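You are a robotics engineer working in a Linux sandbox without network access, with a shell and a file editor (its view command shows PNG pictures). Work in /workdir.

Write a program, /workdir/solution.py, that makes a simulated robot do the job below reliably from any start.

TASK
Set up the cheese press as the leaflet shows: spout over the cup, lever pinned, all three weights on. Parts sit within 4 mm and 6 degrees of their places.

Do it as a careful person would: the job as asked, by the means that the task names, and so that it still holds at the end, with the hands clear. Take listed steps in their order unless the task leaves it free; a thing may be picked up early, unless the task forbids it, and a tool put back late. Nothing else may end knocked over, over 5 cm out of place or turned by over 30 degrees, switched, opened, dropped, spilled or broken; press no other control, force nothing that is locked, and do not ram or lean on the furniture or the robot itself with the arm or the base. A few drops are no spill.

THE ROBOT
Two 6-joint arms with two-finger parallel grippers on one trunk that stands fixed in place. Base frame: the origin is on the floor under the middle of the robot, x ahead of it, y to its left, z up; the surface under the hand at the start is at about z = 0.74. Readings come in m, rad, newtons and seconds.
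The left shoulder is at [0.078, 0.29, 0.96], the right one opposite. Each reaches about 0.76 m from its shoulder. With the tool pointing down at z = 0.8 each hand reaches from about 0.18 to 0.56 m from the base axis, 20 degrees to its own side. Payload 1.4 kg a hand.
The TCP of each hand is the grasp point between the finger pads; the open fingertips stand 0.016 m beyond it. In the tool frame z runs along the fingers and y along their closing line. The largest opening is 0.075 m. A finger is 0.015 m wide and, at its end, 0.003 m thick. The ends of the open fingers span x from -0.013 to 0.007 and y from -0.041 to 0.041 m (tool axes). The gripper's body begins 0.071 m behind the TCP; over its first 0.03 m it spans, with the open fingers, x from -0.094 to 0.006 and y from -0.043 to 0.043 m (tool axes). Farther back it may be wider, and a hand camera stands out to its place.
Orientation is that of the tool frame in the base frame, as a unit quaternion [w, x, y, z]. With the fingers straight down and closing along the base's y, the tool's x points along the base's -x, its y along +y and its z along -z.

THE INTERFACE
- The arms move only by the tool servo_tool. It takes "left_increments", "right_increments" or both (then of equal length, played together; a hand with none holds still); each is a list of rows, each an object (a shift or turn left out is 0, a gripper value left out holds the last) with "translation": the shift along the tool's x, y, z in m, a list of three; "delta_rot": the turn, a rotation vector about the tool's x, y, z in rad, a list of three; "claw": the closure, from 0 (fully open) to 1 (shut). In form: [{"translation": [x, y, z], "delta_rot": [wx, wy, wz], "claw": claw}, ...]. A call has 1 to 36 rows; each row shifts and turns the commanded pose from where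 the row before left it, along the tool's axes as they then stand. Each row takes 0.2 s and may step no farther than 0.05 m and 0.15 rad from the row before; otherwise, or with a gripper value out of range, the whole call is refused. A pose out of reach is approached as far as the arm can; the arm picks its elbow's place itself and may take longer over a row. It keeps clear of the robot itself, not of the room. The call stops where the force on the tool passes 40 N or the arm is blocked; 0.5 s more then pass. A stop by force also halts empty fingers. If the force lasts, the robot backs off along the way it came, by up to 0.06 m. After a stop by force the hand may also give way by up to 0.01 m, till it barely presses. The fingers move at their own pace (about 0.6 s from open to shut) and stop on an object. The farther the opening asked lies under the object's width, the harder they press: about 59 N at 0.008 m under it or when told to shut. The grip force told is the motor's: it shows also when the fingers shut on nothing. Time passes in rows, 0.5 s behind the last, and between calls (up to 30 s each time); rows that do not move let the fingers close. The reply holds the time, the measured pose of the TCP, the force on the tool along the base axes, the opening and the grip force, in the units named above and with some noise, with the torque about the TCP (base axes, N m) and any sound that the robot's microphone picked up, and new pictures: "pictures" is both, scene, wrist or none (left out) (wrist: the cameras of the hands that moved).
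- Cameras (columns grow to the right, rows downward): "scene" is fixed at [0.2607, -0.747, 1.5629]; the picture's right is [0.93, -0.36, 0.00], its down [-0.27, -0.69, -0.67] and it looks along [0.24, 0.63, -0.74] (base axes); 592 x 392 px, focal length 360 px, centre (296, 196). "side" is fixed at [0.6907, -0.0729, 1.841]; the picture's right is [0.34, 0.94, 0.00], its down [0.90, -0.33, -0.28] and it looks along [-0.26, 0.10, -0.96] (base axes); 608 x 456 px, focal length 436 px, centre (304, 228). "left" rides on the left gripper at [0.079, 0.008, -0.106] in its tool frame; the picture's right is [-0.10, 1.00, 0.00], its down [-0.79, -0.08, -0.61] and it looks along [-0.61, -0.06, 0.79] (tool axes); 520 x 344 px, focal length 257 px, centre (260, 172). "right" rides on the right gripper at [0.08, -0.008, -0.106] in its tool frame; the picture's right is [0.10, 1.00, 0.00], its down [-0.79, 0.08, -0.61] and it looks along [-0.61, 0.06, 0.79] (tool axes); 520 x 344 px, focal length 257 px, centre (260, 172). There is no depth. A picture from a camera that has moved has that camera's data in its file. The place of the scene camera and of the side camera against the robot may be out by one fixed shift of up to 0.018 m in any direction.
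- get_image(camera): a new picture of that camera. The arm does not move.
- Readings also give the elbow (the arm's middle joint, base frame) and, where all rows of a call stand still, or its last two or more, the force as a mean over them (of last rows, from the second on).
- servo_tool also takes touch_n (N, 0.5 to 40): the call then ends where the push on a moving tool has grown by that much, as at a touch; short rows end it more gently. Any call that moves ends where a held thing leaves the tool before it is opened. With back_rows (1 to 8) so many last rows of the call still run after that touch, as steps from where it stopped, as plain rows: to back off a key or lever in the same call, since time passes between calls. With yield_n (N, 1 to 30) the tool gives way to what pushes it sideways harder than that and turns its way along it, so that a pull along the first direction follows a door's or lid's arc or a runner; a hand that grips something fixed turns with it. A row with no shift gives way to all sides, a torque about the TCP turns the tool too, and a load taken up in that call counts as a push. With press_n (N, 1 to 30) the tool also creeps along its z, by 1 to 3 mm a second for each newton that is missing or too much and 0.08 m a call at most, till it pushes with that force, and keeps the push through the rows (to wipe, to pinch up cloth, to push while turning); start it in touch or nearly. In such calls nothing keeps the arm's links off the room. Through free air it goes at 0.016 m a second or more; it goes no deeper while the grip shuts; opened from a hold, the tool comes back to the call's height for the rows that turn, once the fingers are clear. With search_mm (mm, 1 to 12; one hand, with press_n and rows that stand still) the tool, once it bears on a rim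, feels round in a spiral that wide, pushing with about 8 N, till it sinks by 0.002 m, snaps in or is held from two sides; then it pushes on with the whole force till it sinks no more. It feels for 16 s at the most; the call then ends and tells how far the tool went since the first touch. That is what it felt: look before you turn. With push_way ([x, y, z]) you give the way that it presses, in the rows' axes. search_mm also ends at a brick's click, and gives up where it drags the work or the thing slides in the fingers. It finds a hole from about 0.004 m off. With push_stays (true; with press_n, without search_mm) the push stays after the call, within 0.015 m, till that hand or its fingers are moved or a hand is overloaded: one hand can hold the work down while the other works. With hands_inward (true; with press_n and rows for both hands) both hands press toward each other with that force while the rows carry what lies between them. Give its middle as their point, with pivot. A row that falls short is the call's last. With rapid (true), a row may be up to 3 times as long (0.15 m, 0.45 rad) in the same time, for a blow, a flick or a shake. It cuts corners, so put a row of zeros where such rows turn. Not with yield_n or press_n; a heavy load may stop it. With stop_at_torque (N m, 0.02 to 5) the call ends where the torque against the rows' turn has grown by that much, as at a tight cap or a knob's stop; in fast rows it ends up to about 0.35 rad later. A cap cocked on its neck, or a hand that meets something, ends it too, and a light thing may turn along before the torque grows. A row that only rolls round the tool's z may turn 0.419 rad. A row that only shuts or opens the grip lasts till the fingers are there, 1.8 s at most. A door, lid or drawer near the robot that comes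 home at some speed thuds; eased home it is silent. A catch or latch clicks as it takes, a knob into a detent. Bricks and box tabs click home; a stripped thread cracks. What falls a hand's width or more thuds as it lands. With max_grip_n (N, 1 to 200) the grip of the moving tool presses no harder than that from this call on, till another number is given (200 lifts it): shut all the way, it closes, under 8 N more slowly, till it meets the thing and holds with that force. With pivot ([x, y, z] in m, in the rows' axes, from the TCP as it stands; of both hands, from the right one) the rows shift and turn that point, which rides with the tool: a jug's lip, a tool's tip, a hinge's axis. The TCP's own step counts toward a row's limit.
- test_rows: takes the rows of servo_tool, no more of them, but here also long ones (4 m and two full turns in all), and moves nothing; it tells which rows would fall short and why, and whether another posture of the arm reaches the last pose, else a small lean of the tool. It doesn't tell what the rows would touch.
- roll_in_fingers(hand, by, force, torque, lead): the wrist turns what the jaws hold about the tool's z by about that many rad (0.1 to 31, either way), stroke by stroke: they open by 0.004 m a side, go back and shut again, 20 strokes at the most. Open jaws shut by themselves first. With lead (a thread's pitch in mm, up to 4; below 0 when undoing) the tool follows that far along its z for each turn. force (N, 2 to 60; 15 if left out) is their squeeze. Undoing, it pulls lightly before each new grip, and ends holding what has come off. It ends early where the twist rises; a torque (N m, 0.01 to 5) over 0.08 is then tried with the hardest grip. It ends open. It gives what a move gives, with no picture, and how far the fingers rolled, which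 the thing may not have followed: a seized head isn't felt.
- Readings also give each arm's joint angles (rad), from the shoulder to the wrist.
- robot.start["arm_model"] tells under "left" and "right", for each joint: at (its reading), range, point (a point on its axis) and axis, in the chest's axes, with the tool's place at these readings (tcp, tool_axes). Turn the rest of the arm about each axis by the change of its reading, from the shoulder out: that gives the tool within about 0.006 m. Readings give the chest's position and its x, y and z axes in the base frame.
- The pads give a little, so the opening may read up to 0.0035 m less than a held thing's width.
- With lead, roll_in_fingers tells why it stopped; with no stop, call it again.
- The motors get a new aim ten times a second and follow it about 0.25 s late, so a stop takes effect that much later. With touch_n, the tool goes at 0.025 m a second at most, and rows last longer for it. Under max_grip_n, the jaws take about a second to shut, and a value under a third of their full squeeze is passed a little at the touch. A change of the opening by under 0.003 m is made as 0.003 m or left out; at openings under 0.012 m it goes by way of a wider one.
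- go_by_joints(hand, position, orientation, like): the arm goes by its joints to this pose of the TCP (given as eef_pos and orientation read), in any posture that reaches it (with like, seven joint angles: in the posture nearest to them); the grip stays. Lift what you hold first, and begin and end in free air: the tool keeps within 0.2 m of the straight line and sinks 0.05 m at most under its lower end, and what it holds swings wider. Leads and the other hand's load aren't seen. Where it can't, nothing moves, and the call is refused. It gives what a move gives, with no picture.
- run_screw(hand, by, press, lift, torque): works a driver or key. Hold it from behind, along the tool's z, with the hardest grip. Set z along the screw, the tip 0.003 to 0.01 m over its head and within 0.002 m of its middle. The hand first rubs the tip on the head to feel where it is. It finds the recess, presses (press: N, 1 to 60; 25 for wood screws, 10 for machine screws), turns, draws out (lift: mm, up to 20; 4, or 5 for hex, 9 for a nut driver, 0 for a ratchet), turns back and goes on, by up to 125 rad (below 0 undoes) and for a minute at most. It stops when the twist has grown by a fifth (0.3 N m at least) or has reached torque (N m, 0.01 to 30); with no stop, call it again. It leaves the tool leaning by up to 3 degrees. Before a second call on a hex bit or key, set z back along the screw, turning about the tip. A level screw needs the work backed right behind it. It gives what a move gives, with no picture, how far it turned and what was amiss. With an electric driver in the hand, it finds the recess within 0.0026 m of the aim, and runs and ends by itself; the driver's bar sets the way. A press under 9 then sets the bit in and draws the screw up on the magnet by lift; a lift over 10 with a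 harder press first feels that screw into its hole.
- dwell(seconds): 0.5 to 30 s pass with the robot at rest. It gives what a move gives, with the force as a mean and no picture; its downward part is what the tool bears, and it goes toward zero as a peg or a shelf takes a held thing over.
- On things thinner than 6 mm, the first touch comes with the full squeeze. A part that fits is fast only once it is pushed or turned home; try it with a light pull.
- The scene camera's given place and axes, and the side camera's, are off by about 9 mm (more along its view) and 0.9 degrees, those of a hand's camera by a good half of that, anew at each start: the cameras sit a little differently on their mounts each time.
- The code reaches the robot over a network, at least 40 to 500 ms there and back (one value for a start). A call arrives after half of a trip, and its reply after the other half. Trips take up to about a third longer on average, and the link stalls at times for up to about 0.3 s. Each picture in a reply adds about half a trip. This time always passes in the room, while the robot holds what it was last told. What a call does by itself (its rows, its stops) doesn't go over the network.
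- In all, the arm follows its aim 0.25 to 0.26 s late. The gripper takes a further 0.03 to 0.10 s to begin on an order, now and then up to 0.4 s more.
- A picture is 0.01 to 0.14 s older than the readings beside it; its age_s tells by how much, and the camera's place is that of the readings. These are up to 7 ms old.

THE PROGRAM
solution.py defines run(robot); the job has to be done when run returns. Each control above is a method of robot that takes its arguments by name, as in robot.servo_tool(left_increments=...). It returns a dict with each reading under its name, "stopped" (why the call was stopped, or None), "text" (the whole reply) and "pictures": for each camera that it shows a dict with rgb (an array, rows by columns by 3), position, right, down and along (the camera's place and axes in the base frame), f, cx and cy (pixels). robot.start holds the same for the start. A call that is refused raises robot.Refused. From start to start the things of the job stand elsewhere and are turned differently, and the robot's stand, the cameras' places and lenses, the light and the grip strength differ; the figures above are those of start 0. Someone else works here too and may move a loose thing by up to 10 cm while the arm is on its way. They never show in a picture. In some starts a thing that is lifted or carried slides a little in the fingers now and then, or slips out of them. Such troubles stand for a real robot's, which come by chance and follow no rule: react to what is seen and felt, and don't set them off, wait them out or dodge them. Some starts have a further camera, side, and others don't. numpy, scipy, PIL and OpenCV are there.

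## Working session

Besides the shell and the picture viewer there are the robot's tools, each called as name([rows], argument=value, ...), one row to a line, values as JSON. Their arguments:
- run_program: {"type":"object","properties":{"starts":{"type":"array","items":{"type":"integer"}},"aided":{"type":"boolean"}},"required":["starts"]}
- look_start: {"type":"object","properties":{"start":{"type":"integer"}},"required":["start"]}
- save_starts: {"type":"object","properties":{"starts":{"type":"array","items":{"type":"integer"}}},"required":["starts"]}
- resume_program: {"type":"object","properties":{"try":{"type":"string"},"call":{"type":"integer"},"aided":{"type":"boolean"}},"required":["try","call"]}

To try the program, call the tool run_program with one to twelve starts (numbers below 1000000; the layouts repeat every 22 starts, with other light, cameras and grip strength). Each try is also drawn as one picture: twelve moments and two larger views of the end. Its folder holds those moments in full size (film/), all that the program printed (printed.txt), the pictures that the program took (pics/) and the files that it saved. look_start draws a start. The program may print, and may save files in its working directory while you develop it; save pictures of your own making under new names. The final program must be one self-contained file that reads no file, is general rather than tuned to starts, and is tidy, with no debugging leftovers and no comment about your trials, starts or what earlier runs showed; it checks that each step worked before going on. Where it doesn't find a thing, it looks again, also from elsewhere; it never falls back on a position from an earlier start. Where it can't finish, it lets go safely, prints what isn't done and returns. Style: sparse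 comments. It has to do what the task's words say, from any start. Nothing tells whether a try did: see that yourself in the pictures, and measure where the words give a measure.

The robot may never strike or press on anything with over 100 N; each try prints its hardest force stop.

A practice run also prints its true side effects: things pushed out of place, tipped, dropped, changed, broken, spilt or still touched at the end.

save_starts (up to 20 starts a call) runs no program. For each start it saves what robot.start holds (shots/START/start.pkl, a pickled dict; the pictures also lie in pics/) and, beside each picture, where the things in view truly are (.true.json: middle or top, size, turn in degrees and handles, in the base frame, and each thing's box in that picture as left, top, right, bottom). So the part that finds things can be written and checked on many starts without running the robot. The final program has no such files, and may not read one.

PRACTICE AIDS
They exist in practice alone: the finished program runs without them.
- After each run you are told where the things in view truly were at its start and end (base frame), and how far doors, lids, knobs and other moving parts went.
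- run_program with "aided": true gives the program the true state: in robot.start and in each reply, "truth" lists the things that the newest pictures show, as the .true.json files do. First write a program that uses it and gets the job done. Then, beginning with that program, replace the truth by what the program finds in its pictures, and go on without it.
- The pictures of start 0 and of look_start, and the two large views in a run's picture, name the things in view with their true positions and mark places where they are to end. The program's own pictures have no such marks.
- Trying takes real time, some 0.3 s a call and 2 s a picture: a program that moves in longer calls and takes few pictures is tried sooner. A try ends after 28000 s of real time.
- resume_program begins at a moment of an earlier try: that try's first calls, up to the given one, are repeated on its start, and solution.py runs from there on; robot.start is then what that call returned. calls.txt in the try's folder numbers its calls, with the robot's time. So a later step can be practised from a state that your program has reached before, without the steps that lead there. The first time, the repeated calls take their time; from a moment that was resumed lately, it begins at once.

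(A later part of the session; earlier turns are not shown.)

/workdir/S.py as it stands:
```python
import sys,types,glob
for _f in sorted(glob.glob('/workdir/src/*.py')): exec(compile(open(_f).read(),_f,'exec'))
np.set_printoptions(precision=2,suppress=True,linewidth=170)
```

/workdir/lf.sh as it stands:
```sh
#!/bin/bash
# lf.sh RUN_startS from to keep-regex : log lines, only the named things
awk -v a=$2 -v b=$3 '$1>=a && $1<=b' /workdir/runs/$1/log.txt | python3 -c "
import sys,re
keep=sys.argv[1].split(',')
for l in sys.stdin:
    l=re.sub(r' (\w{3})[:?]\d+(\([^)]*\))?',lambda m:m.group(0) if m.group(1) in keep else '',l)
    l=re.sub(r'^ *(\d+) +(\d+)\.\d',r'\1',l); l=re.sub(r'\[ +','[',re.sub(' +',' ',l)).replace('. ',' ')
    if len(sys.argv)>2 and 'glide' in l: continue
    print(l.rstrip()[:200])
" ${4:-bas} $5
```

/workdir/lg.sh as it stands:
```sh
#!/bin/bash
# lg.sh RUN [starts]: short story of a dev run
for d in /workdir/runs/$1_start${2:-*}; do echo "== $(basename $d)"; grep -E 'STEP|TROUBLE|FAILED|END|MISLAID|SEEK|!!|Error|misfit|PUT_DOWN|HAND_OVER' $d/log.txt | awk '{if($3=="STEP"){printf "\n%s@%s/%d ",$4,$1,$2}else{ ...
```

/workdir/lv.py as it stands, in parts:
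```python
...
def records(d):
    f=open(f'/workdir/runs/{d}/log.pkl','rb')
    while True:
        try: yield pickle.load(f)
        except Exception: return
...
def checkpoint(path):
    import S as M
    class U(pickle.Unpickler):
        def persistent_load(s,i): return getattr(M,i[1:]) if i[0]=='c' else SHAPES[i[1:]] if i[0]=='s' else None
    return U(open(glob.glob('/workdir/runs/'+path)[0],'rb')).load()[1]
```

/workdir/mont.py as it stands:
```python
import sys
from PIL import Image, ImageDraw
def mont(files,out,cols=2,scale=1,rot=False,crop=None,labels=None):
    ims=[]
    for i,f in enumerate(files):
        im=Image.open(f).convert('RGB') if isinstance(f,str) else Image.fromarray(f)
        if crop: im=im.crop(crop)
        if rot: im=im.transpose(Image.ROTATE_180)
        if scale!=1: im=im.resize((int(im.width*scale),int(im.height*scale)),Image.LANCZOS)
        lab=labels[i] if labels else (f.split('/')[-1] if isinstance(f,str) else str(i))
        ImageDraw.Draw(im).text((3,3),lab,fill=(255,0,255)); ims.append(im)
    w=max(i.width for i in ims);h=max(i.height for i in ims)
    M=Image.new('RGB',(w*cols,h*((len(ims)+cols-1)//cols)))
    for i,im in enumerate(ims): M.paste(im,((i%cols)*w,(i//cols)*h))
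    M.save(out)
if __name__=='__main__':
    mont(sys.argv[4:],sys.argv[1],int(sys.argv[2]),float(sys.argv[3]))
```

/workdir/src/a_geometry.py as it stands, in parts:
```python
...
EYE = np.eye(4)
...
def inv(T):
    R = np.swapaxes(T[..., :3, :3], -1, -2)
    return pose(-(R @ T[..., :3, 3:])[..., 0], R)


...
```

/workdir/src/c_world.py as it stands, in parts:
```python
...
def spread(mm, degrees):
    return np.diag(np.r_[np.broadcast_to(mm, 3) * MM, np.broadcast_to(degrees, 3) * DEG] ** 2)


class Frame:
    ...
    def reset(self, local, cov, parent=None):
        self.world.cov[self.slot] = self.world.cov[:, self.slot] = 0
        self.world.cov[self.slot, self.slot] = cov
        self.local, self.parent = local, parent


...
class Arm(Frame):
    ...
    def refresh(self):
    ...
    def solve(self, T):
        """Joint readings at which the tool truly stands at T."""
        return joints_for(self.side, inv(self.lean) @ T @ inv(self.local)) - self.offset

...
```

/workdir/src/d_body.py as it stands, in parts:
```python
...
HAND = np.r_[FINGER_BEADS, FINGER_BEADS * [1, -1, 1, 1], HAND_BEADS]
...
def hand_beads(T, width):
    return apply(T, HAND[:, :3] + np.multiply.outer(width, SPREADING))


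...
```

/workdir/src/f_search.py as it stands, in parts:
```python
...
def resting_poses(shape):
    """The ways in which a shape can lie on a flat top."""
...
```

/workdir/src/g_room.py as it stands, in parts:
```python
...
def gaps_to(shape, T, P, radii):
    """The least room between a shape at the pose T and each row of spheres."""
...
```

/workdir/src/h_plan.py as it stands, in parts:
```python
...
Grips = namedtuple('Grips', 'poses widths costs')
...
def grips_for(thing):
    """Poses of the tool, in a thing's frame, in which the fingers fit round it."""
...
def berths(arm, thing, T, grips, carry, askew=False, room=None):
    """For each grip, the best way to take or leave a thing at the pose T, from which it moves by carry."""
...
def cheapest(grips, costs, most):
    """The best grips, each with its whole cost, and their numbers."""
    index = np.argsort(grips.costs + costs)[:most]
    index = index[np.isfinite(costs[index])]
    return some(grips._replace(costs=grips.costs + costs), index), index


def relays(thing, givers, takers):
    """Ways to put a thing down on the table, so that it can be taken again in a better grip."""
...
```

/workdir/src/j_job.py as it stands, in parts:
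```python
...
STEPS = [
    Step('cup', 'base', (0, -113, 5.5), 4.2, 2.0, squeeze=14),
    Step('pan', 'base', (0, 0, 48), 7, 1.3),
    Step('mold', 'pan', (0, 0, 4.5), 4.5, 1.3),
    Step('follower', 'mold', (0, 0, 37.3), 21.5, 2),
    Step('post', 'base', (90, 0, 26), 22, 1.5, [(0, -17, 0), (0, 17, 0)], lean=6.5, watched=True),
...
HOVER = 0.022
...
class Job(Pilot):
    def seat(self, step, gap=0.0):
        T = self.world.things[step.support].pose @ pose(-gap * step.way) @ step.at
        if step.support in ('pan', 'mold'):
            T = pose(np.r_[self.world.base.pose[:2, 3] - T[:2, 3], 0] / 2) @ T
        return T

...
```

```bash
cd /workdir; W=700 ./lg.sh 012; ./lf.sh 012_start0 441 600 lev,pin | grep -v 'glide' | cut -c1-130 | head -90
```

```text
== 012_start0

lever@441/626 |473 misfit lever 2.3 mm 2.9 deg
pin@473/671 |482 TROUBLE pin: no way to grip it|482 TROUBLE pin: no way to grip it|482 TROUBLE pin: no way to grip it|482 TROUBLE pin: no way to grip it|482 TROUBLE pin: no way to grip it|482 TROUBLE pin: no way to grip it|482 TROUBLE pin: no way to grip it|482 TROUBLE pin: no way to grip it|482 FAILED pin|482 END cpu 9 mem 267

441 STEP lever
441 plan lever: fit cost 3.5 right (0.441 -0.349 0.762) pitch 30
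441 TAKE lever right
442 travel right (0.443 -0.349 0.820) pitch 29
443 look r lev:95(3.5 -11.3 -0.4)
445 look r lev:91(3.5 -11.4 -0.4)
447 grip right 0.0 -> 13.5 mm 59 N
449 look r lev:88(4.0 -12.8 -3.4)
449 plan lever: fit cost 1.5 right (0.441 -0.349 0.801) pitch 30
449 FIT lever right
450 travel right (0.484 -0.087 0.992) pitch 31
451 look r lev:76(3.8 -10.8 2.2)
452 travel left (0.500 0.213 1.001) pitch 44
455 look r lev:70(3.5 -10.3 2.4)
456 look l lev:82(3.7 -9.6 -0.6)
464 shove [-0 -0 -1.5] gap -1.1 off [0.3 -1.7 -4.5 -0.1 -4.9] F [-1.2 0.2 1.5]
465 shove [-0 -0 -0.] gap 0.1 off [0.8 0.6 9.6 -2.6 -1.3] F [0.1 0.7 -0.4]
465 sink True gap 0.1
467 look r lev:75(4.8 -10.5 -5.9)
468 look l lev:92(4.8 -9.7 -1.0)
470 grip right 45.5 -> 45.5 mm 0 N
472 look r lev:81(4.1 -9.4 0.2)
473 look l lev:94(4.3 -9.6 0.3)
473 misfit lever 2.3 mm 2.9 deg
473 DONE lever
473 STEP pin
473 plan pin: relay cost 7.6 left (0.242 0.043 0.759) pitch 15
474 travel right (0.295 -0.459 1.034) pitch 13
474 TAKE pin left
475 travel left (0.257 0.045 0.813) pitch 15
476 look l pin:69(2.3 -10.1 -0.3)
478 look l pin:68(2.2 -10.2 -0.0)
480 grip left 0.0 -> 19.8 mm 59 N
482 look l pin:88(2.5 -10.6 1.1)
482 TROUBLE pin: no way to grip it
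482 TROUBLE pin: no way to grip it
482 TROUBLE pin: no way to grip it
482 TROUBLE pin: no way to grip it
482 TROUBLE pin: no way to grip it
482 TROUBLE pin: no way to grip it
482 TROUBLE pin: no way to grip it
482 TROUBLE pin: no way to grip it
482 FAILED pin
482 END cpu 9 mem 267
```

```bash
cd /workdir; export OMP_NUM_THREADS=1 OPENBLAS_NUM_THREADS=1; cat > t_x.py <<'E'
from lv import *
j=checkpoint('012_start0/ck_473*');w=j.world;p=w.things['pin'];st=STEPS[8]
r=[r for r in records('012_start0') if r[0]==482 and r[1]=='look'][0][3]
a=w.left;a.q=a.solve(r['tools'][0]);a.width=.0198;a.refresh();p.reset(inv(r['tools'][0])@r['things']['pin'],spread(.1,.1),a);a.held=p
G=inv(p.local);print(G)
rest=resting_poses(p.shape)[0]
print((hand_beads(rest@p.turns@G,.0198)[...,2]-HAND[:,3]).min(-1)*1e3, gaps_to(p.shape,EYE,hand_beads(G,.0198),HAND[:,3]))
own=Grips(G[None],np.array([.0198]),np.zeros(1));g=grips_for(p);seat=j.seat(st);carry=-(seat[:3,:3]@st.way)*(st.depth+HOVER)
print(berths(a,p,seat,own,carry).cost)
takers={a:cheapest(g,berths(a,p,seat,g,carry).cost,30)[0]}
print([m.cost for m in relays(p,{a:own},takers)], takers[a].costs)
E
python t_x.py
```

```text
[[-0.01 -1.   -0.   -0.  ]
 [-0.97  0.01 -0.26 -0.02]
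 [ 0.26  0.   -0.97  0.01]
 [ 0.    0.    0.    1.  ]]
[  -0.71   -6.36 -112.1  -190.17 -111.07   -6.57] 0.0005121671213654841
[inf]
[] [0.8  0.85 0.85 1.16 1.19 1.23 1.77 2.49 2.54 2.54 2.64 3.18 3.43 3.46 3.48 3.51]
```

```bash
cd /workdir && ls && wc -l src/*.py
```

```text
S.py
build.py
dev
dv.py
ed.py
ex
lf.sh
lg.sh
lv.py
mont.py
pics
rl.py
runs
shots
solution.py
src
start0
t_all.py
t_cam.py
t_crop.py
t_dbg.py
t_err.py
t_err2.py
t_find.py
t_fing.py
t_lab.py
t_pin.py
t_plan.py
t_rough.py
t_smoke.py
t_stiff.py
t_stiff2.py
t_track.py
t_x.py
tl.py
v
   171 src/a_geometry.py
   249 src/b_shapes.py
   237 src/c_world.py
    39 src/d_body.py
   291 src/e_vision.py
   212 src/f_search.py
   126 src/g_room.py
   217 src/h_plan.py
   251 src/i_pilot.py
   323 src/j_job.py
  2116 total
```

```bash
cd /workdir && cat src/a_geometry.py src/b_shapes.py
```

```text
"""Assembles the cheese press with two arms, guided by the hand cameras."""
import functools
import itertools
import math
from collections import namedtuple

import cv2
import numpy as np
from scipy.sparse.csgraph import dijkstra
from scipy.spatial import ConvexHull
from scipy.spatial.distance import cdist
from scipy.spatial.transform import Rotation

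MM = 1e-3
DEG = math.pi / 180
TABLE = 0.74
UP = np.array([0.0, 0.0, 1.0])
EYE = np.eye(4)
norm = np.linalg.norm


class Trouble(Exception):
    """A step did not work out."""


# ---------------------------------------------------------------- geometry

def rot(axis, angle):
    """Poses that turn about a coordinate axis; angle may be an array."""
    angle = np.asarray(angle, float)
    T = np.zeros(angle.shape + (4, 4))
    a, b = (axis + 1) % 3, (axis + 2) % 3
    T[..., axis, axis] = T[..., 3, 3] = 1
    T[..., a, a] = T[..., b, b] = np.cos(angle)
    T[..., b, a] = np.sin(angle)
    T[..., a, b] = -T[..., b, a]
    return T


def pose(p=(0, 0, 0), R=None):
    p = np.asarray(p, float)
    R = np.eye(3) if R is None else R
    T = np.zeros(np.broadcast_shapes(p.shape[:-1], R.shape[:-2]) + (4, 4))
    T[..., :3, :3], T[..., :3, 3], T[..., 3, 3] = R, p, 1
    return T


def shift(x=0.0, y=0.0, z=0.0):
    return pose((x * MM, y * MM, z * MM))


def inv(T):
    R = np.swapaxes(T[..., :3, :3], -1, -2)
    return pose(-(R @ T[..., :3, 3:])[..., 0], R)


def apply(T, P):
    if T.ndim == 2:
        return P @ T[:3, :3].T + T[:3, 3]
    return P @ np.swapaxes(T[..., :3, :3], -1, -2) + T[..., None, :3, 3]


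def nudge(twist):
    twist = np.asarray(twist, float)
    return pose(twist[..., :3], Rotation.from_rotvec(twist[..., 3:].copy()).as_matrix())


def twist_of(T):
    return np.concatenate([T[..., :3, 3], Rotation.from_matrix(T[..., :3, :3].copy()).as_rotvec()], -1)


def turn_of(T):
    return np.arccos(np.clip((T[..., 0, 0] + T[..., 1, 1] + T[..., 2, 2] - 1) / 2, -1, 1))


def skew(v):
    K = np.zeros(np.shape(v)[:-1] + (3, 3))
    K[..., 0, 1], K[..., 0, 2], K[..., 1, 2] = -v[..., 2], v[..., 1], -v[..., 0]
    return K - np.swapaxes(K, -1, -2)


def adjoint(T):
    A = np.zeros((6, 6))
    A[:3, :3] = A[3:, 3:] = T[:3, :3]
    A[:3, 3:] = skew(T[:3, 3]) @ T[:3, :3]
    return A


def unit(v):
    return v / (norm(v, axis=-1, keepdims=True) + 1e-12)


def grid(*axes):
    return np.stack(np.meshgrid(*axes, indexing='ij'), -1).reshape(-1, len(axes)).astype(float)


def between(A, B, n):
    """Poses on the straight way from A to B, without A."""
    return A @ nudge(np.outer(np.arange(1, n + 1) / n, twist_of(inv(A) @ B)))


# -------------------------------------------------------------- kinematics

HALF = math.pi / 2
LOW = np.array([-2.583, -1.536, 0.24, -1.536, 0.035, -2.059])
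HIGH = np.array([3.019, 2.059, 3.054, 1.536, 3.107, 2.059])
UPPER, FORE, BEND, DROP = 0.264, math.hypot(0.245, 0.06), math.atan2(0.245, 0.06), 0.074
DOWN = rot(1, math.pi)
FLANGE = DOWN @ shift(44, 0, 166.3)


def heading(yaw, pitch, roll=0.0):
    """A tool pointing down, pitched forward and yawed, then rolled about its fingers; in degrees."""
    return rot(2, yaw * DEG) @ rot(1, -pitch * DEG) @ DOWN @ rot(2, roll * DEG)


def chain(side, q):
    """The six link frames and the tool frame."""
    q = np.moveaxis(np.asarray(q, float), -1, 0)
    steps = [(shift(60, -300 * side, 960), rot(2, side * q[0])), (shift(20), rot(1, q[1])),
             (shift(z=264), rot(1, q[2] - HALF)), (shift(245, 0, 60), rot(1, q[3] - HALF)),
             (shift(z=-74), rot(0, -side * (q[4] - HALF))), (EYE, rot(2, -side * q[5]))]
    frames, T = [], EYE
    for offset, turn in steps:
        T = T @ offset @ turn
        frames.append(T)
    return frames + [T @ FLANGE]


def joints_for(side, T):
    """Inverse kinematics; NaN where the pose is too far away."""
    W = T @ inv(FLANGE)
    w = W[..., :3, 3] - [0.06, -0.3 * side, 0.96]
    azimuth = np.arctan2(w[..., 1], w[..., 0])
    M = rot(2, -azimuth)[..., :3, :3] @ W[..., :3, :3]
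    sway = np.arcsin(np.clip(-M[..., 1, 2], -1, 1))
    pitch = np.arctan2(M[..., 0, 2], M[..., 2, 2])
    roll = np.arctan2(M[..., 1, 0], M[..., 1, 1])
    r = np.hypot(w[..., 0], w[..., 1]) - 0.02 + DROP * np.sin(pitch)
    z = w[..., 2] + DROP * np.cos(pitch)
    k = (r * r + z * z - UPPER ** 2 - FORE ** 2) / (2 * UPPER * FORE)
    k = np.where(np.abs(k) < 1, k, np.nan)
    fold = np.arccos(k)
    shoulder = np.arctan2(r, z) - np.arctan2(FORE * np.sin(fold), UPPER + FORE * k)
    elbow = fold - BEND + HALF
    return np.stack([side * azimuth, shoulder, elbow, pitch - shoulder - elbow + math.pi,
                     HALF - side * sway, -side * roll], -1)


def hinges(side):
    return zip((2, 1, 1, 1, 0, 2), (side, 1, 1, 1, -side, -side))


def jacobian(side, frames):
    """Twist of the tool, in its own frame, for each joint."""
    back = inv(frames[6])
    return np.stack([sign * adjoint(back @ T)[:, 3 + axis] for T, (axis, sign) in zip(frames, hinges(side))], 1)


def twisting(side, frames, force, point, link=6):
    """The torque that a force at a point of some link puts on each joint."""
    at = frames[link][..., :3, :] @ np.r_[point, 1]
    return np.stack([(j <= link) * sign * (np.cross(at - T[..., :3, 3], force) * T[..., :3, axis]).sum(-1)
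                     for j, (T, (axis, sign)) in enumerate(zip(frames, hinges(side)))], -1)


def slack(q):
    """Distance from the nearest joint limit, the stretched elbow or the wrist's singularity."""
    room = np.minimum(q - LOW, HIGH - q) - [0, 0, 0.1, 0, 0.2, 0]
    return np.nan_to_num(room.min(-1), nan=-1.0)


# ------------------------------------------------------------ shapes, in mm

GREEN, PALE, RED, BRASS, BLACK, WHITE, BLUE, DARK, HIDDEN, STEEL = range(10)
STEP = 2.5 * MM
ALONG_Y = rot(0, -HALF)


def stations(a, b):
    n = max(2, int(norm(b - a) / STEP))
    return a + np.outer((np.arange(n) + 0.5) / n, b - a)


def edge_rows(P, *vectors):
    """Edge samples: point, tangent and the normals of the two faces that meet there."""
    return np.stack(np.broadcast_arrays(P, *vectors), 1)


class Solid:
    cuts = ()

    def minus(self, *cuts):
        self.cuts = cuts
        for cut in cuts:
            self.rows = np.r_[self.rows, cut.rows]
            cut.open_to(self.corners)
        return self

    def distance(self, P):
        return np.maximum.reduce([self.depth(P)] + [-cut.depth(P) for cut in self.cuts])

    def outline(self, eye):
        return []


class Block(Solid):
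    """The convex hull of some corners."""

    def __init__(self, corners, tint=None):
        self.corners, self.tint = np.asarray(corners, float) * MM, tint
        planes = ConvexHull(self.corners).equations
        planes = planes[np.unique(planes.round(6) + 0.0, axis=0, return_index=True)[1]]
        self.normals, self.offsets = planes[:, :3], planes[:, 3]
        on, rows = np.abs(self.corners @ self.normals.T + self.offsets) < 1e-6, []
        for a, b in itertools.combinations(range(len(planes)), 2):
            ends = self.corners[on[:, a] & on[:, b]]
            if len(ends) > 1:
                rows.append(edge_rows(stations(ends[0], ends[-1]), unit(ends[-1] - ends[0]), *self.normals[[a, b]]))
        self.rows = np.concatenate(rows)

    def open_to(self, corners):
        self.offsets = self.offsets - ((corners @ self.normals.T + self.offsets).max(0) < 1e-6)

    def depth(self, P):
        return (self.normals @ P.T + self.offsets[:, None]).max(0)

    def span(self, P, D, grow):
        rate = self.normals @ D.T
        rate[np.abs(rate) < 1e-9] = 1e-9
        t = (grow - self.offsets[:, None] - self.normals @ P.T) / rate
        return np.where(rate < 0, t, -9).max(0), np.where(rate > 0, t, 9).min(0)


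class Round(Solid):
    """A convex solid of revolution with the profile [(radius, height), ...]."""

    def __init__(self, profile, tint=None, at=EYE):
        self.profile, self.tint, self.at, self.back = np.array(profile, float) * MM, tint, at, inv(at)
        run = unit(np.diff(self.profile, axis=0))
        self.normals = np.r_[[[0, -1]], np.c_[run[:, 1], -run[:, 0]], [[0, 1]]]
        self.offsets = -(self.normals * np.r_[self.profile[:1], self.profile]).sum(1)
        widest, rows = self.profile[:, 0].max(), []
        self.corners = apply(at, grid((-widest, widest), (-widest, widest), self.profile[[0, -1], 1]))
        for (r, z), below, above in zip(self.profile, self.normals, self.normals[1:]):
            out = rot(2, np.linspace(0, 2 * math.pi, max(14, int(6.3 * r / STEP)), endpoint=False))[:, :3, 0]
            rows.append(edge_rows(r * out + z * UP, np.cross(UP, out),
                                  below[0] * out + below[1] * UP, above[0] * out + above[1] * UP))
        self.rows = self.placed(np.concatenate(rows))

    def placed(self, rows):
        rows = rows @ self.at[:3, :3].T
        rows[:, 0] += self.at[:3, 3]
        return rows

    def open_to(self, corners):
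        z = apply(self.back, corners)[:, 2]
        self.offsets[0] -= z.min() > self.offsets[0] - 1e-6
        self.offsets[-1] -= z.max() < 1e-6 - self.offsets[-1]

    def depth(self, P):
        Q = apply(self.back, P)
        return (self.normals @ [np.hypot(Q[:, 0], Q[:, 1]), Q[:, 2]] + self.offsets[:, None]).max(0)

    def span(self, P, D, grow):
        Q, D = apply(self.back, P), D @ self.at[:3, :3]
        radius = self.profile[:, 0].min() + grow
        a = (D[:, :2] ** 2).sum(1) + 1e-12
        b = (Q[:, :2] * D[:, :2]).sum(1)
        square = b * b - a * ((Q[:, :2] ** 2).sum(1) - radius ** 2)
        root = np.sqrt(np.maximum(square, 0))
        rise = np.where(np.abs(D[:, 2]) < 1e-9, 1e-9, D[:, 2])
        u, v = (self.offsets[0] - grow - Q[:, 2]) / rise, (grow - self.offsets[-1] - Q[:, 2]) / rise
        return (np.where(square > 0, np.maximum((-b - root) / a, np.minimum(u, v)), 9),
                np.minimum((root - b) / a, np.maximum(u, v)))

    def outline(self, eye):
        e = apply(self.back, eye)
        for (r0, z0), (r1, z1), (nr, nz) in zip(self.profile, self.profile[1:], self.normals[1:]):
            cos = (nr * r0 + nz * (z0 - e[2])) / (nr * math.hypot(e[0], e[1]) + 1e-9)
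            if abs(cos) < 1 and z1 - z0 > 2.5 * MM:
                for angle in math.atan2(e[1], e[0]) + np.array([-1, 1]) * math.acos(cos):
                    out = np.array([math.cos(angle), math.sin(angle), 0])
                    a, b, n = r0 * out + z0 * UP, r1 * out + z1 * UP, nr * out + nz * UP
                    yield self.placed(edge_rows(stations(a, b), unit(b - a), n, n))


def extent(v):
    return (-v, v) if np.isscalar(v) else v


def box(x, y, z, tint=None, bevel=0.0):
    x, y, z = extent(x), extent(y), extent(z)
    if not bevel:
        return Block(grid(x, y, z), tint)
    top = grid((x[0] + bevel, x[1] - bevel), (y[0] + bevel, y[1] - bevel), z[1:])
    return Block(np.r_[grid(x, y, (z[0], z[1] - bevel)), top], tint)


def rod(radius, z, tint=None, at=EYE, bevel=(0, 0)):
    (z0, z1), (b0, b1) = extent(z), bevel
    sides = [(radius, z0 + b0), (radius, z1 - b1)]
    return Round([(radius - b0, z0)] * bool(b0) + sides + [(radius - b1, z1)] * bool(b1), tint, at)


def scatter(P, n):
    """Picks points so that each is as far as can be from those before it."""
    order, gaps = [0], norm(P - P[0], axis=1)
    for _ in range(n - 1):
        order.append(gaps.argmax())
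        gaps = np.minimum(gaps, norm(P - P[order[-1]], axis=1))
    return P[order]


class Shape:
    """A union of solids, with its edges and with points in and around it."""

    def __init__(self, *solids):
        self.solids = solids
        corners = np.concatenate([s.corners for s in solids])
        self.low, self.high = corners.min(0), corners.max(0)
        self.middle, self.radius = (self.low + self.high) / 2, norm(self.high - self.low) / 2
        self.upright = pose(-self.low[2] * UP)
        self.find_edges()
        P = np.random.default_rng(0).uniform(self.low - 8 * MM, self.high + 8 * MM, (30000, 3))
        d = self.distance(P)
        self.centre = P[d < 0].mean(0)
        self.skin = scatter(P[(d < -0.3 * MM) & (d > -3 * MM)][:1500], 300)
        self.tints = np.array([s.tint for s in solids])[np.argmin([s.distance(self.skin) for s in solids], 0)]
        self.halo = scatter(P[(d > 4.5 * MM) & (d < 8 * MM)][:1500], 150)
        P = np.r_[self.edges[self.convex, 0], self.skin]
        self.probes = P[np.unique(np.round(P / max(5 * MM, self.radius / 14)), axis=0, return_index=True)[1]]

    def distance(self, P):
        return np.minimum.reduce([s.distance(P) for s in self.solids])

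    def find_edges(self):
        E = np.concatenate([s.rows for s in self.solids])
        E = E[np.sort(np.unique(np.round(E[:, 0] / 2e-4 + 0.123), axis=0, return_index=True)[1])]
        signs = grid((-1, 1), (-1, 1))
        around = E[:, :1] + 5e-5 * signs @ np.linalg.pinv(E[:, 2:]).transpose(0, 2, 1)
        inside = (self.distance(around.reshape(-1, 3)) < 0).reshape(-1, 4)
        convex, concave = inside.sum(1) == 1, inside.sum(1) == 3
        E[:, 2:] *= np.where(convex[:, None], -signs[inside.argmax(1)], signs[inside.argmin(1)])[:, :, None]
        self.edges, self.convex = E[convex | concave], convex[convex | concave]
        self.sharp = (self.edges[:, 2] * self.edges[:, 3]).sum(1) < 0.5

    def hides(self, P, eye, grow=-0.2 * MM):
        """Whether the shape stands between each point and the eye."""
        length = norm(eye - P, axis=1)
        D = (eye - P) / length[:, None]
        hidden = np.zeros(len(P), bool)
        for solid in self.solids:
            enter, leave = solid.span(P, D, grow)
            enter, leave = np.maximum(enter, 1.0 * MM), np.minimum(leave, length)
            hit = leave > enter
            for cut in solid.cuts if hit.any() else ():
                a, b = cut.span(P, D, 0.2 * MM)
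                hit &= (a > enter) | (b < leave)
            hidden |= hit
        return hidden

    def features(self, eye):
        """Edge samples that face the eye: rows, how much each counts, and which are on the outline."""
        facing = (self.edges[:, 2:] * unit(eye - self.edges[:, :1])).sum(2)
        rim = self.convex & (facing[:, 0] * facing[:, 1] < 0)
        use = rim | self.sharp & (facing.min(1) > 0.12)
        weight = np.where(rim, 1.0, np.where(self.convex, 0.6, 0.25))
        rows = np.concatenate([self.edges[use]] + [r for s in self.solids for r in s.outline(eye)])
        more = len(rows) - use.sum()
        return rows, np.r_[weight[use], np.ones(more)], np.r_[rim[use], np.ones(more, bool)]


def fork(x, floor, top, tint, hole=None):
    prongs = [box((x - 11, x + 11), y, (floor, top), tint, bevel=2) for y in ((-17, -7.5), (7.5, 17))]
    return [p.minus(rod(4.4, y, at=shift(x, 0, hole) @ ALONG_Y)) if hole else p
            for p, y in zip(prongs, ((-17, -7.5), (7.5, 17)))]


def studs(offset, radius, z, tint):
    return [rod(radius, z, tint, shift(x, y), (0, 1.5)) for x, y in grid((-offset, offset), (-offset, offset))]


def make_shapes():
    hexagon = [(10.6 * math.sin(a), y, 10.6 * math.cos(a)) for a in np.arange(6) * 60 * DEG for y in (-33, -9)]
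    return {
        'base': Shape(
            box(135, 80, (18, 47.6), PALE).minus(box((78.25, 101.75), 17.7, (24, 47.6))),
            box((-107, -73), 23, (47.6, 139.7), PALE), box((-101, -79), 17, (139.7, 166), PALE),
            *fork(-90, 166, 208, PALE, hole=187), *studs(46.2, 4, (47.6, 54.6), BRASS),
            box((-129.5, -94.5), 85, (0, 18), RED), box((94.5, 129.5), 85, (0, 18), RED),
            box(36, (-148, -70), (0, 5.5), RED),
            rod(31.5, (5.5, 9.7), BRASS, shift(0, -113)).minus(rod(27.3, (5.5, 9.7), at=shift(0, -113)))),
        'cup': Shape(Round([(25, 0), (27, 33.7)], BLUE).minus(Round([(23.3, 5), (25, 33.7)]))),
        'pan': Shape(
            rod(60.3, (0, 19.1), STEEL).minus(rod(58, (2.9, 19.1))),
            box(10, (-100.3, -59), (2, 11), STEEL).minus(box(8.5, (-100.3, -59), (3.5, 11))),
            *studs(34.2, 3, (2.9, 9), STEEL)),
        'mold': Shape(rod(44.3, (0, 58.8), WHITE).minus(rod(41.3, (37.3, 58.8)))),
        'follower': Shape(rod(38.1, (0, 11.8), RED), rod(15.9, (11.8, 33.2), RED)),
        'post': Shape(box(11, 17, (0, 23), PALE), box(17, 23, (23, 114.5), PALE),
                      box(11, 17, (114.5, 146.4), PALE), *fork(0, 146.4, 182, PALE)),
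        'bar': Shape(box(118, 26, (0, 18), PALE).minus(
            box(10.7, 10.7, (0, 18)), box((-101.8, -78.2), 17.9, (0, 18)), box((78.2, 101.8), 17.9, (0, 18)))),
        'plunger': Shape(box(10, 10, (0, 44), RED), box(11, 17, (44, 53.7), RED), *fork(0, 53.7, 80, RED)),
        'lever': Shape(box(163, 7, (0, 20), RED).minus(
            rod(4.4, 7, at=shift(-146, 0, 10) @ ALONG_Y), rod(4.5, (0, 20), at=shift(145)))),
        'pin': Shape(Block(hexagon, BRASS), rod(3.9, (-9, 33), BRASS, ALONG_Y, (0, 1.5))),
        'spindle': Shape(rod(3.8, (0, 19), BRASS), rod(20, (19, 22), BRASS), rod(4.3, (22, 80), BRASS, bevel=(0, 1.5))),
        'weight': Shape(rod(26, (0, 15), BLACK, bevel=(1, 1)).minus(rod(6, (0, 15)))),
        'rack': Shape(box(96, 33, (0, 25), DARK).minus(
            box((-80, -55), 18, (2, 25)), box((-17, 6), 11.5, (2, 25)), rod(4.5, (2, 25), at=shift(62)))),
        'leaflet': Shape(Block([(x, y + t, z) for x in (-210, 210) for y, z in ((0, 0), (151, 264)) for t in (0, 4)], WHITE)),
    }


SHAPES = make_shapes()
SHAPES['pin'].upright = shift(z=9)
SHAPES['leaflet'].halo = np.random.default_rng(0).uniform((-0.22, -0.03, 0.001), (0.22, -0.004, 0.002), (300, 3))
```

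```bash
cd /workdir && cat src/c_world.py src/d_body.py
```

```text
# ----------------------------- one Kalman filter over both arms and all things

def spread(mm, degrees):
    return np.diag(np.r_[np.broadcast_to(mm, 3) * MM, np.broadcast_to(degrees, 3) * DEG] ** 2)


class Frame:
    """A pose that rides on a parent frame; six states hold its error."""

    def __init__(self, world, local, cov, parent=None):
        self.world, self.local, self.parent = world, local, parent
        self.slot = world.reserve(cov)
        world.frames.append(self)

    @property
    def pose(self):
        return self.parent.pose @ self.local if self.parent else self.local

    def sway(self):
        """Twist of this frame for each state of the filter."""
        J = adjoint(inv(self.local)) @ self.parent.sway() if self.parent else np.zeros((6, len(self.world.cov)))
        J[:, self.slot] += np.eye(6)
        return J

    def sway_against(self, other):
        return self.sway() - adjoint(inv(self.pose) @ other.pose) @ other.sway() if other else self.sway()

    def doubt(self, other=None):
        J = self.sway_against(other)
        return J @ self.world.cov @ J.T

    def correct(self, step):
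        self.local = self.local @ nudge(step[self.slot])

    def remap(self, J):
        F = np.eye(J.shape[1])
        F[self.slot] = J
        self.world.cov = F @ self.world.cov @ F.T

    def loosen(self, cov, axes=None):
        """Allows for a motion, given along the axes of another pose."""
        if axes is not None:
            A = adjoint(inv(self.pose) @ axes)
            cov = A @ cov @ A.T
        self.world.cov[self.slot, self.slot] += cov

    def attach(self, parent):
        self.remap(self.sway_against(parent))
        self.local, self.parent = inv(parent.pose) @ self.pose if parent else self.pose, parent

    def reset(self, local, cov, parent=None):
        self.world.cov[self.slot] = self.world.cov[:, self.slot] = 0
        self.world.cov[self.slot, self.slot] = cov
        self.local, self.parent = local, parent


class Thing(Frame):
    def __init__(self, world, name, kind):
        super().__init__(world, EYE, spread(1, 1))
        self.name, self.kind, self.shape = name, kind, SHAPES[kind]
        self.known = self.fitted = False
        self.share = None
        self.turns = rot(1 if kind == 'pin' else 2, np.linspace(0, 2 * math.pi, SYMMETRY.get(kind, 1), endpoint=False))

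    @property
    def middle(self):
        return apply(self.pose, self.shape.middle)

    @property
    def holder(self):
        return self.parent if isinstance(self.parent, Arm) else None

    def unsettle(self, mm, degrees):
        self.loosen(spread(mm, degrees), pose(self.middle))


LINK_MASSES = [(1, (0, 0, 0.13), 1.3), (2, (0.12, 0, 0.055), 1.0), (3, (0.02, 0, -0.05), 0.85), (6, (-0.04, 0, -0.1), 0.6)]
PLAYING, PLAY = [0, 4], np.array([0.14, 0.09]) * DEG
STIFFNESS = np.array([80, 80, 80, 10, 10, 10])
DRIFT = spread(0.85, 0.14)


class Arm(Frame):
    """The true tool frame: joint offsets, backlash, sag, a shifted and leaning foot, and a drifting rest."""

    def __init__(self, world, name, start):
        super().__init__(world, EYE, DRIFT)
        self.name, self.side = name, 1 if name == 'right' else -1
        self.play, self.held, self.q = np.zeros(2), None, None
        frames = chain(self.side, np.delete(start[name + '_joint angles'], 2))
        self.foot, self.rest = pose(frames[0][:3, 3]), self.torques(frames)
        self.errors = np.r_[np.zeros(6), PLAY * 0.75, 0.8e-3, 0.4e-3, 4e-3, 0, 0, 0, 0, -0.5 * DEG, 0]
        L = np.diag(np.r_[np.array([0.5, 0.6, 0.9, 3.8, 2.2, 3.8]) * DEG, PLAY / 3, 0.4e-3, 1.2e-3, 3e-3,
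                          [6 * MM] * 3, 0.3 * DEG, 0.5 * DEG, 0])
        L[11:14, :6] = -frames[6][:3, :3] @ jacobian(self.side, frames)[:3] @ L[:6, :6]
        self.error_slot = world.reserve(L @ L.T)
        self.read(start)
        self.command, self.lead = self.reading, np.zeros(6)
        self.home = joints_for(self.side, pose((0.29, -0.44 * self.side, 1.03)) @ heading(0, 10))
        picture = start['pictures'][name]
        axes = Rotation.from_matrix(np.c_[picture['right'], picture['down'], picture['along']]).as_matrix()
        mount = inv(chain(self.side, self.q)[6]) @ pose(picture['position'], axes)
        self.camera = Frame(world, mount, spread((3.5, 3.5, 6.5), 0.35), self)
        self.lens = picture['f'], np.array([picture['cx'], picture['cy']]) - 0.5, np.array(picture['rgb'].shape[1::-1])
        logs = np.log(cv2.blur(picture['rgb'], (7, 7))[::4, ::4].reshape(-1, 3) + 4.0)
        green = logs[:, 1] - np.maximum(logs[:, 0], logs[:, 2] + 0.1)
        self.table = np.median(logs[green > np.percentile(green, 85)], 0).astype(np.float32)

    def read(self, reply, passed=()):
        q = np.delete(reply[self.name + '_joint angles'], 2)
        frames = chain(self.side, q)
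        w, x, y, z = reply[self.name + '_orientation']
        told = pose(reply[self.name + '_eef_pos'], Rotation.from_quat([x, y, z, w]).as_matrix())
        trust = np.array([3.5] * 3 + [0.7] * 3)
        J = jacobian(self.side, frames) * trust[:, None]
        q = q + np.linalg.solve(J.T @ J + np.eye(6), J.T @ (trust * twist_of(inv(frames[6]) @ told)))
        if self.q is not None:
            self.travel([np.where(np.abs(p - q) > 0.012, p, np.nan) for p in passed] + [q])
        self.q, self.width = q, reply[self.name + '_width']
        self.reading = chain(self.side, q)[6]
        self.refresh()

    def travel(self, path):
        last, length = self.q, 0.0
        for q in path:
            q = np.where(np.isnan(q), last, q)
            self.play = np.clip(self.play - (q - last)[PLAYING] / PLAY, -1, 1)
            last, length = q, length + norm(q - last)
        keep = math.exp(-length / 1.5)
        self.local = nudge(keep * twist_of(self.local))
        self.world.cov[self.slot] *= keep
        self.world.cov[:, self.slot] *= keep
        self.loosen((1 - keep ** 2) * DRIFT + spread(0.12, 0.03))

    def load(self, frames):
        """The torques that bear the held thing."""
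        if not self.held:
            return np.zeros(6)
        return twisting(self.side, frames, 9.81 * MASS[self.held.kind] * UP, apply(self.held.local, self.held.shape.centre))

    def torques(self, frames):
        """Gravity's torque on the three joints that bear most of it."""
        own = sum(twisting(self.side, frames, -9.81 * mass * UP, at, link) for link, at, mass in LINK_MASSES)
        return (own - self.load(frames))[1:4]

    def aim(self, q, force=np.zeros(3), point=np.zeros(3)):
        """The pose to command so that the soft joints come to q, bear the load and push with a force."""
        frames = chain(self.side, q)
        return chain(self.side, q + (self.load(frames) + twisting(self.side, frames, force, point)) / STIFFNESS)[6]

    def refresh(self):
        self.gains = np.eye(6, 11)
        self.gains[PLAYING, [6, 7]] = self.play
        self.gains[[1, 2, 3], [8, 9, 10]] = self.torques(chain(self.side, self.q)) - self.rest
        self.offset = self.gains @ self.errors[:11]
        self.lean = self.foot @ nudge(self.errors[11:]) @ inv(self.foot)
        self.links = self.frames(self.q)
        self.tool = self.links[6] @ self.local

    def frames(self, q):
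        return [self.lean @ T for T in chain(self.side, q + self.offset)]

    def solve(self, T):
        """Joint readings at which the tool truly stands at T."""
        return joints_for(self.side, inv(self.lean) @ T @ inv(self.local)) - self.offset

    @property
    def emptied(self):
        return self.width < max(self.gripped - 6 * MM, self.gripped / 2)

    @property
    def pose(self):
        return self.tool

    def sway(self):
        J = super().sway()
        J[:, self.error_slot] = np.c_[jacobian(self.side, self.links) @ self.gains, adjoint(inv(self.tool) @ self.foot)]
        return J

    def correct(self, step):
        super().correct(step)
        self.errors = self.errors + step[self.error_slot]
        self.refresh()


MASS = {'cup': 0.02, 'pan': 0.08, 'mold': 0.14, 'follower': 0.05, 'post': 0.09, 'bar': 0.09, 'plunger': 0.02,
        'lever': 0.05, 'pin': 0.04, 'spindle': 0.04, 'weight': 0.2}
SYMMETRY = {'cup': 24, 'mold': 24, 'follower': 24, 'post': 2, 'bar': 2, 'plunger': 2, 'pin': 6, 'spindle': 24, 'weight': 24}
NAMES = ['base', 'leaflet', 'rack', 'cup', 'pan', 'mold', 'follower', 'post', 'bar', 'plunger', 'lever', 'pin', 'spindle',
         'weight 1', 'weight 2', 'weight 3']


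class World:
    def __init__(self, start):
        self.cov, self.frames = np.zeros((0, 0)), []
        self.left, self.right = self.arms = [Arm(self, name, start) for name in ('left', 'right')]
        self.things = {name: Thing(self, name, name.split()[0]) for name in NAMES}
        self.base = self.things['base']
        self.random, self.top = np.random.default_rng(0), None

    def reserve(self, cov):
        n = len(self.cov)
        self.cov = np.pad(self.cov, (0, len(cov)))
        self.cov[n:, n:] = cov
        return slice(n, len(self.cov))

    def known(self):
        return [thing for thing in self.things.values() if thing.known]

    def other(self, arm):
        return self.left if arm is self.right else self.right

    def learn(self, frame, other, information, gradient):
        """Takes in a measurement of the frame's twist against another frame, or against the room."""
        def relative():
            return inv(other.pose) @ frame.pose if other else frame.pose

        before, total = relative(), np.zeros(len(self.cov))
        for _ in range(4):
            J = frame.sway_against(other)
            across = self.cov @ J.T
            gain = across @ np.linalg.inv(np.eye(6) + information @ J @ across)
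            step = gain @ (gradient - information @ (twist_of(inv(before) @ relative()) - J @ total)) - total
            total += step
            for each in self.frames:
                each.correct(step)
            if np.abs(step).max() < 0.004:
                break
        self.cov = self.cov - gain @ information @ across.T
        self.cov = (self.cov + self.cov.T) / 2

    def assume(self, frame, other, T, cov):
        """Takes in that the frame stands at the pose T, as nearly as cov says in its own axes."""
        information = np.linalg.inv(cov)
        self.learn(frame, other, information, information @ twist_of(inv(frame.pose) @ T))


# ------------------------------------------- the robot's own room, as spheres

def beads(a, b, radius, n):
    return np.c_[np.linspace(a, b, n), np.full(n, radius)] * MM


FINGER = Shape(Block([(7, 0, 15), (-8, 0, 13.5), (7, 2, 14), (8, 6.3, -15), (8, 0, -15), (-28, 0, -15)], BLACK),
               Block([(8, 6.3, -15), (8, 0, -15), (-28, 0, -15), (9.5, 19.5, -51), (9.5, 19.5, -71), (9.5, 0, -71),
                      (-66, 0, -71), (-66, 19.5, -71)], BLACK), box((-94, 9), (-36, 20), (-95, -70), BLACK))
FINGER_OUTLINE = np.array([(-40, 0, -35), (-7.9, 0, 13.2), (5.2, 0, 14.7), (6.9, 2.1, 13.4), (8, 6.3, -15.1),
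                           (9.7, 19.5, -51.1)]) * MM
FINGER_BEADS = np.concatenate([beads((front - r, r, z), (back + r, r, z), r, n) for z, r, front, back, n in [
    (14.5, 1.5, 6, -11, 5), (10.5, 2, 7.5, -13, 5), (5.5, 2.5, 7.5, -14, 5), (0, 3, 7.5, -18, 5), (-6, 4, 8, -23, 5),
    (-13, 5, 8, -29, 5), (-22, 6.5, 9, -36, 5), (-32, 8, 9, -45, 5), (-44, 10.5, 10, -56, 4), (-58, 13, 10, -80, 5)]])
HAND_BEADS = np.concatenate([beads((-10, y, -86), (-78, y, -86), 21, 4) for y in (-28, 0, 28)] + [
    beads((-44, 0, -112), (-44, 0, -166), 42, 3), beads((10, 0, -122), (55, 0, -116), 15, 3),
    beads((82, -7, -109), (82, 7, -109), 19, 2)])
ARM_BEADS = [(1, beads((0, 0, 0), (0, 0, 264), 46, 6)), (2, beads((20, 0, 50), (245, 0, 60), 42, 6)),
             (3, beads((0, 0, -10), (35, 0, -74), 44, 3))]
SHELF = Shape(box((-110, 160), 435, (785, 880), DARK), rod(45, (0, 1700), DARK, shift(-40)))
HAND = np.r_[FINGER_BEADS, FINGER_BEADS * [1, -1, 1, 1], HAND_BEADS]
SPREADING = np.outer(np.repeat((0.5, -0.5, 0), (len(FINGER_BEADS), len(FINGER_BEADS), len(HAND_BEADS))), (0, 1, 0))
RADII = np.concatenate([b[:, 3] for _, b in ARM_BEADS] + [HAND[:, 3]])
LINKS, WIDEST = len(RADII) - len(HAND), 0.075


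def hand_beads(T, width):
    return apply(T, HAND[:, :3] + np.multiply.outer(width, SPREADING))


def body_beads(frames, width):
    """Centres of the spheres of a whole arm; those of the links come first."""
    return np.concatenate([apply(frames[link], b[:, :3]) for link, b in ARM_BEADS] + [hand_beads(frames[6], width)], -2)


def finger_poses(T, width):
    return [T @ np.diag([1.0, side, 1, 1]) @ pose((0, width / 2, 0)) for side in (1, -1)]
```

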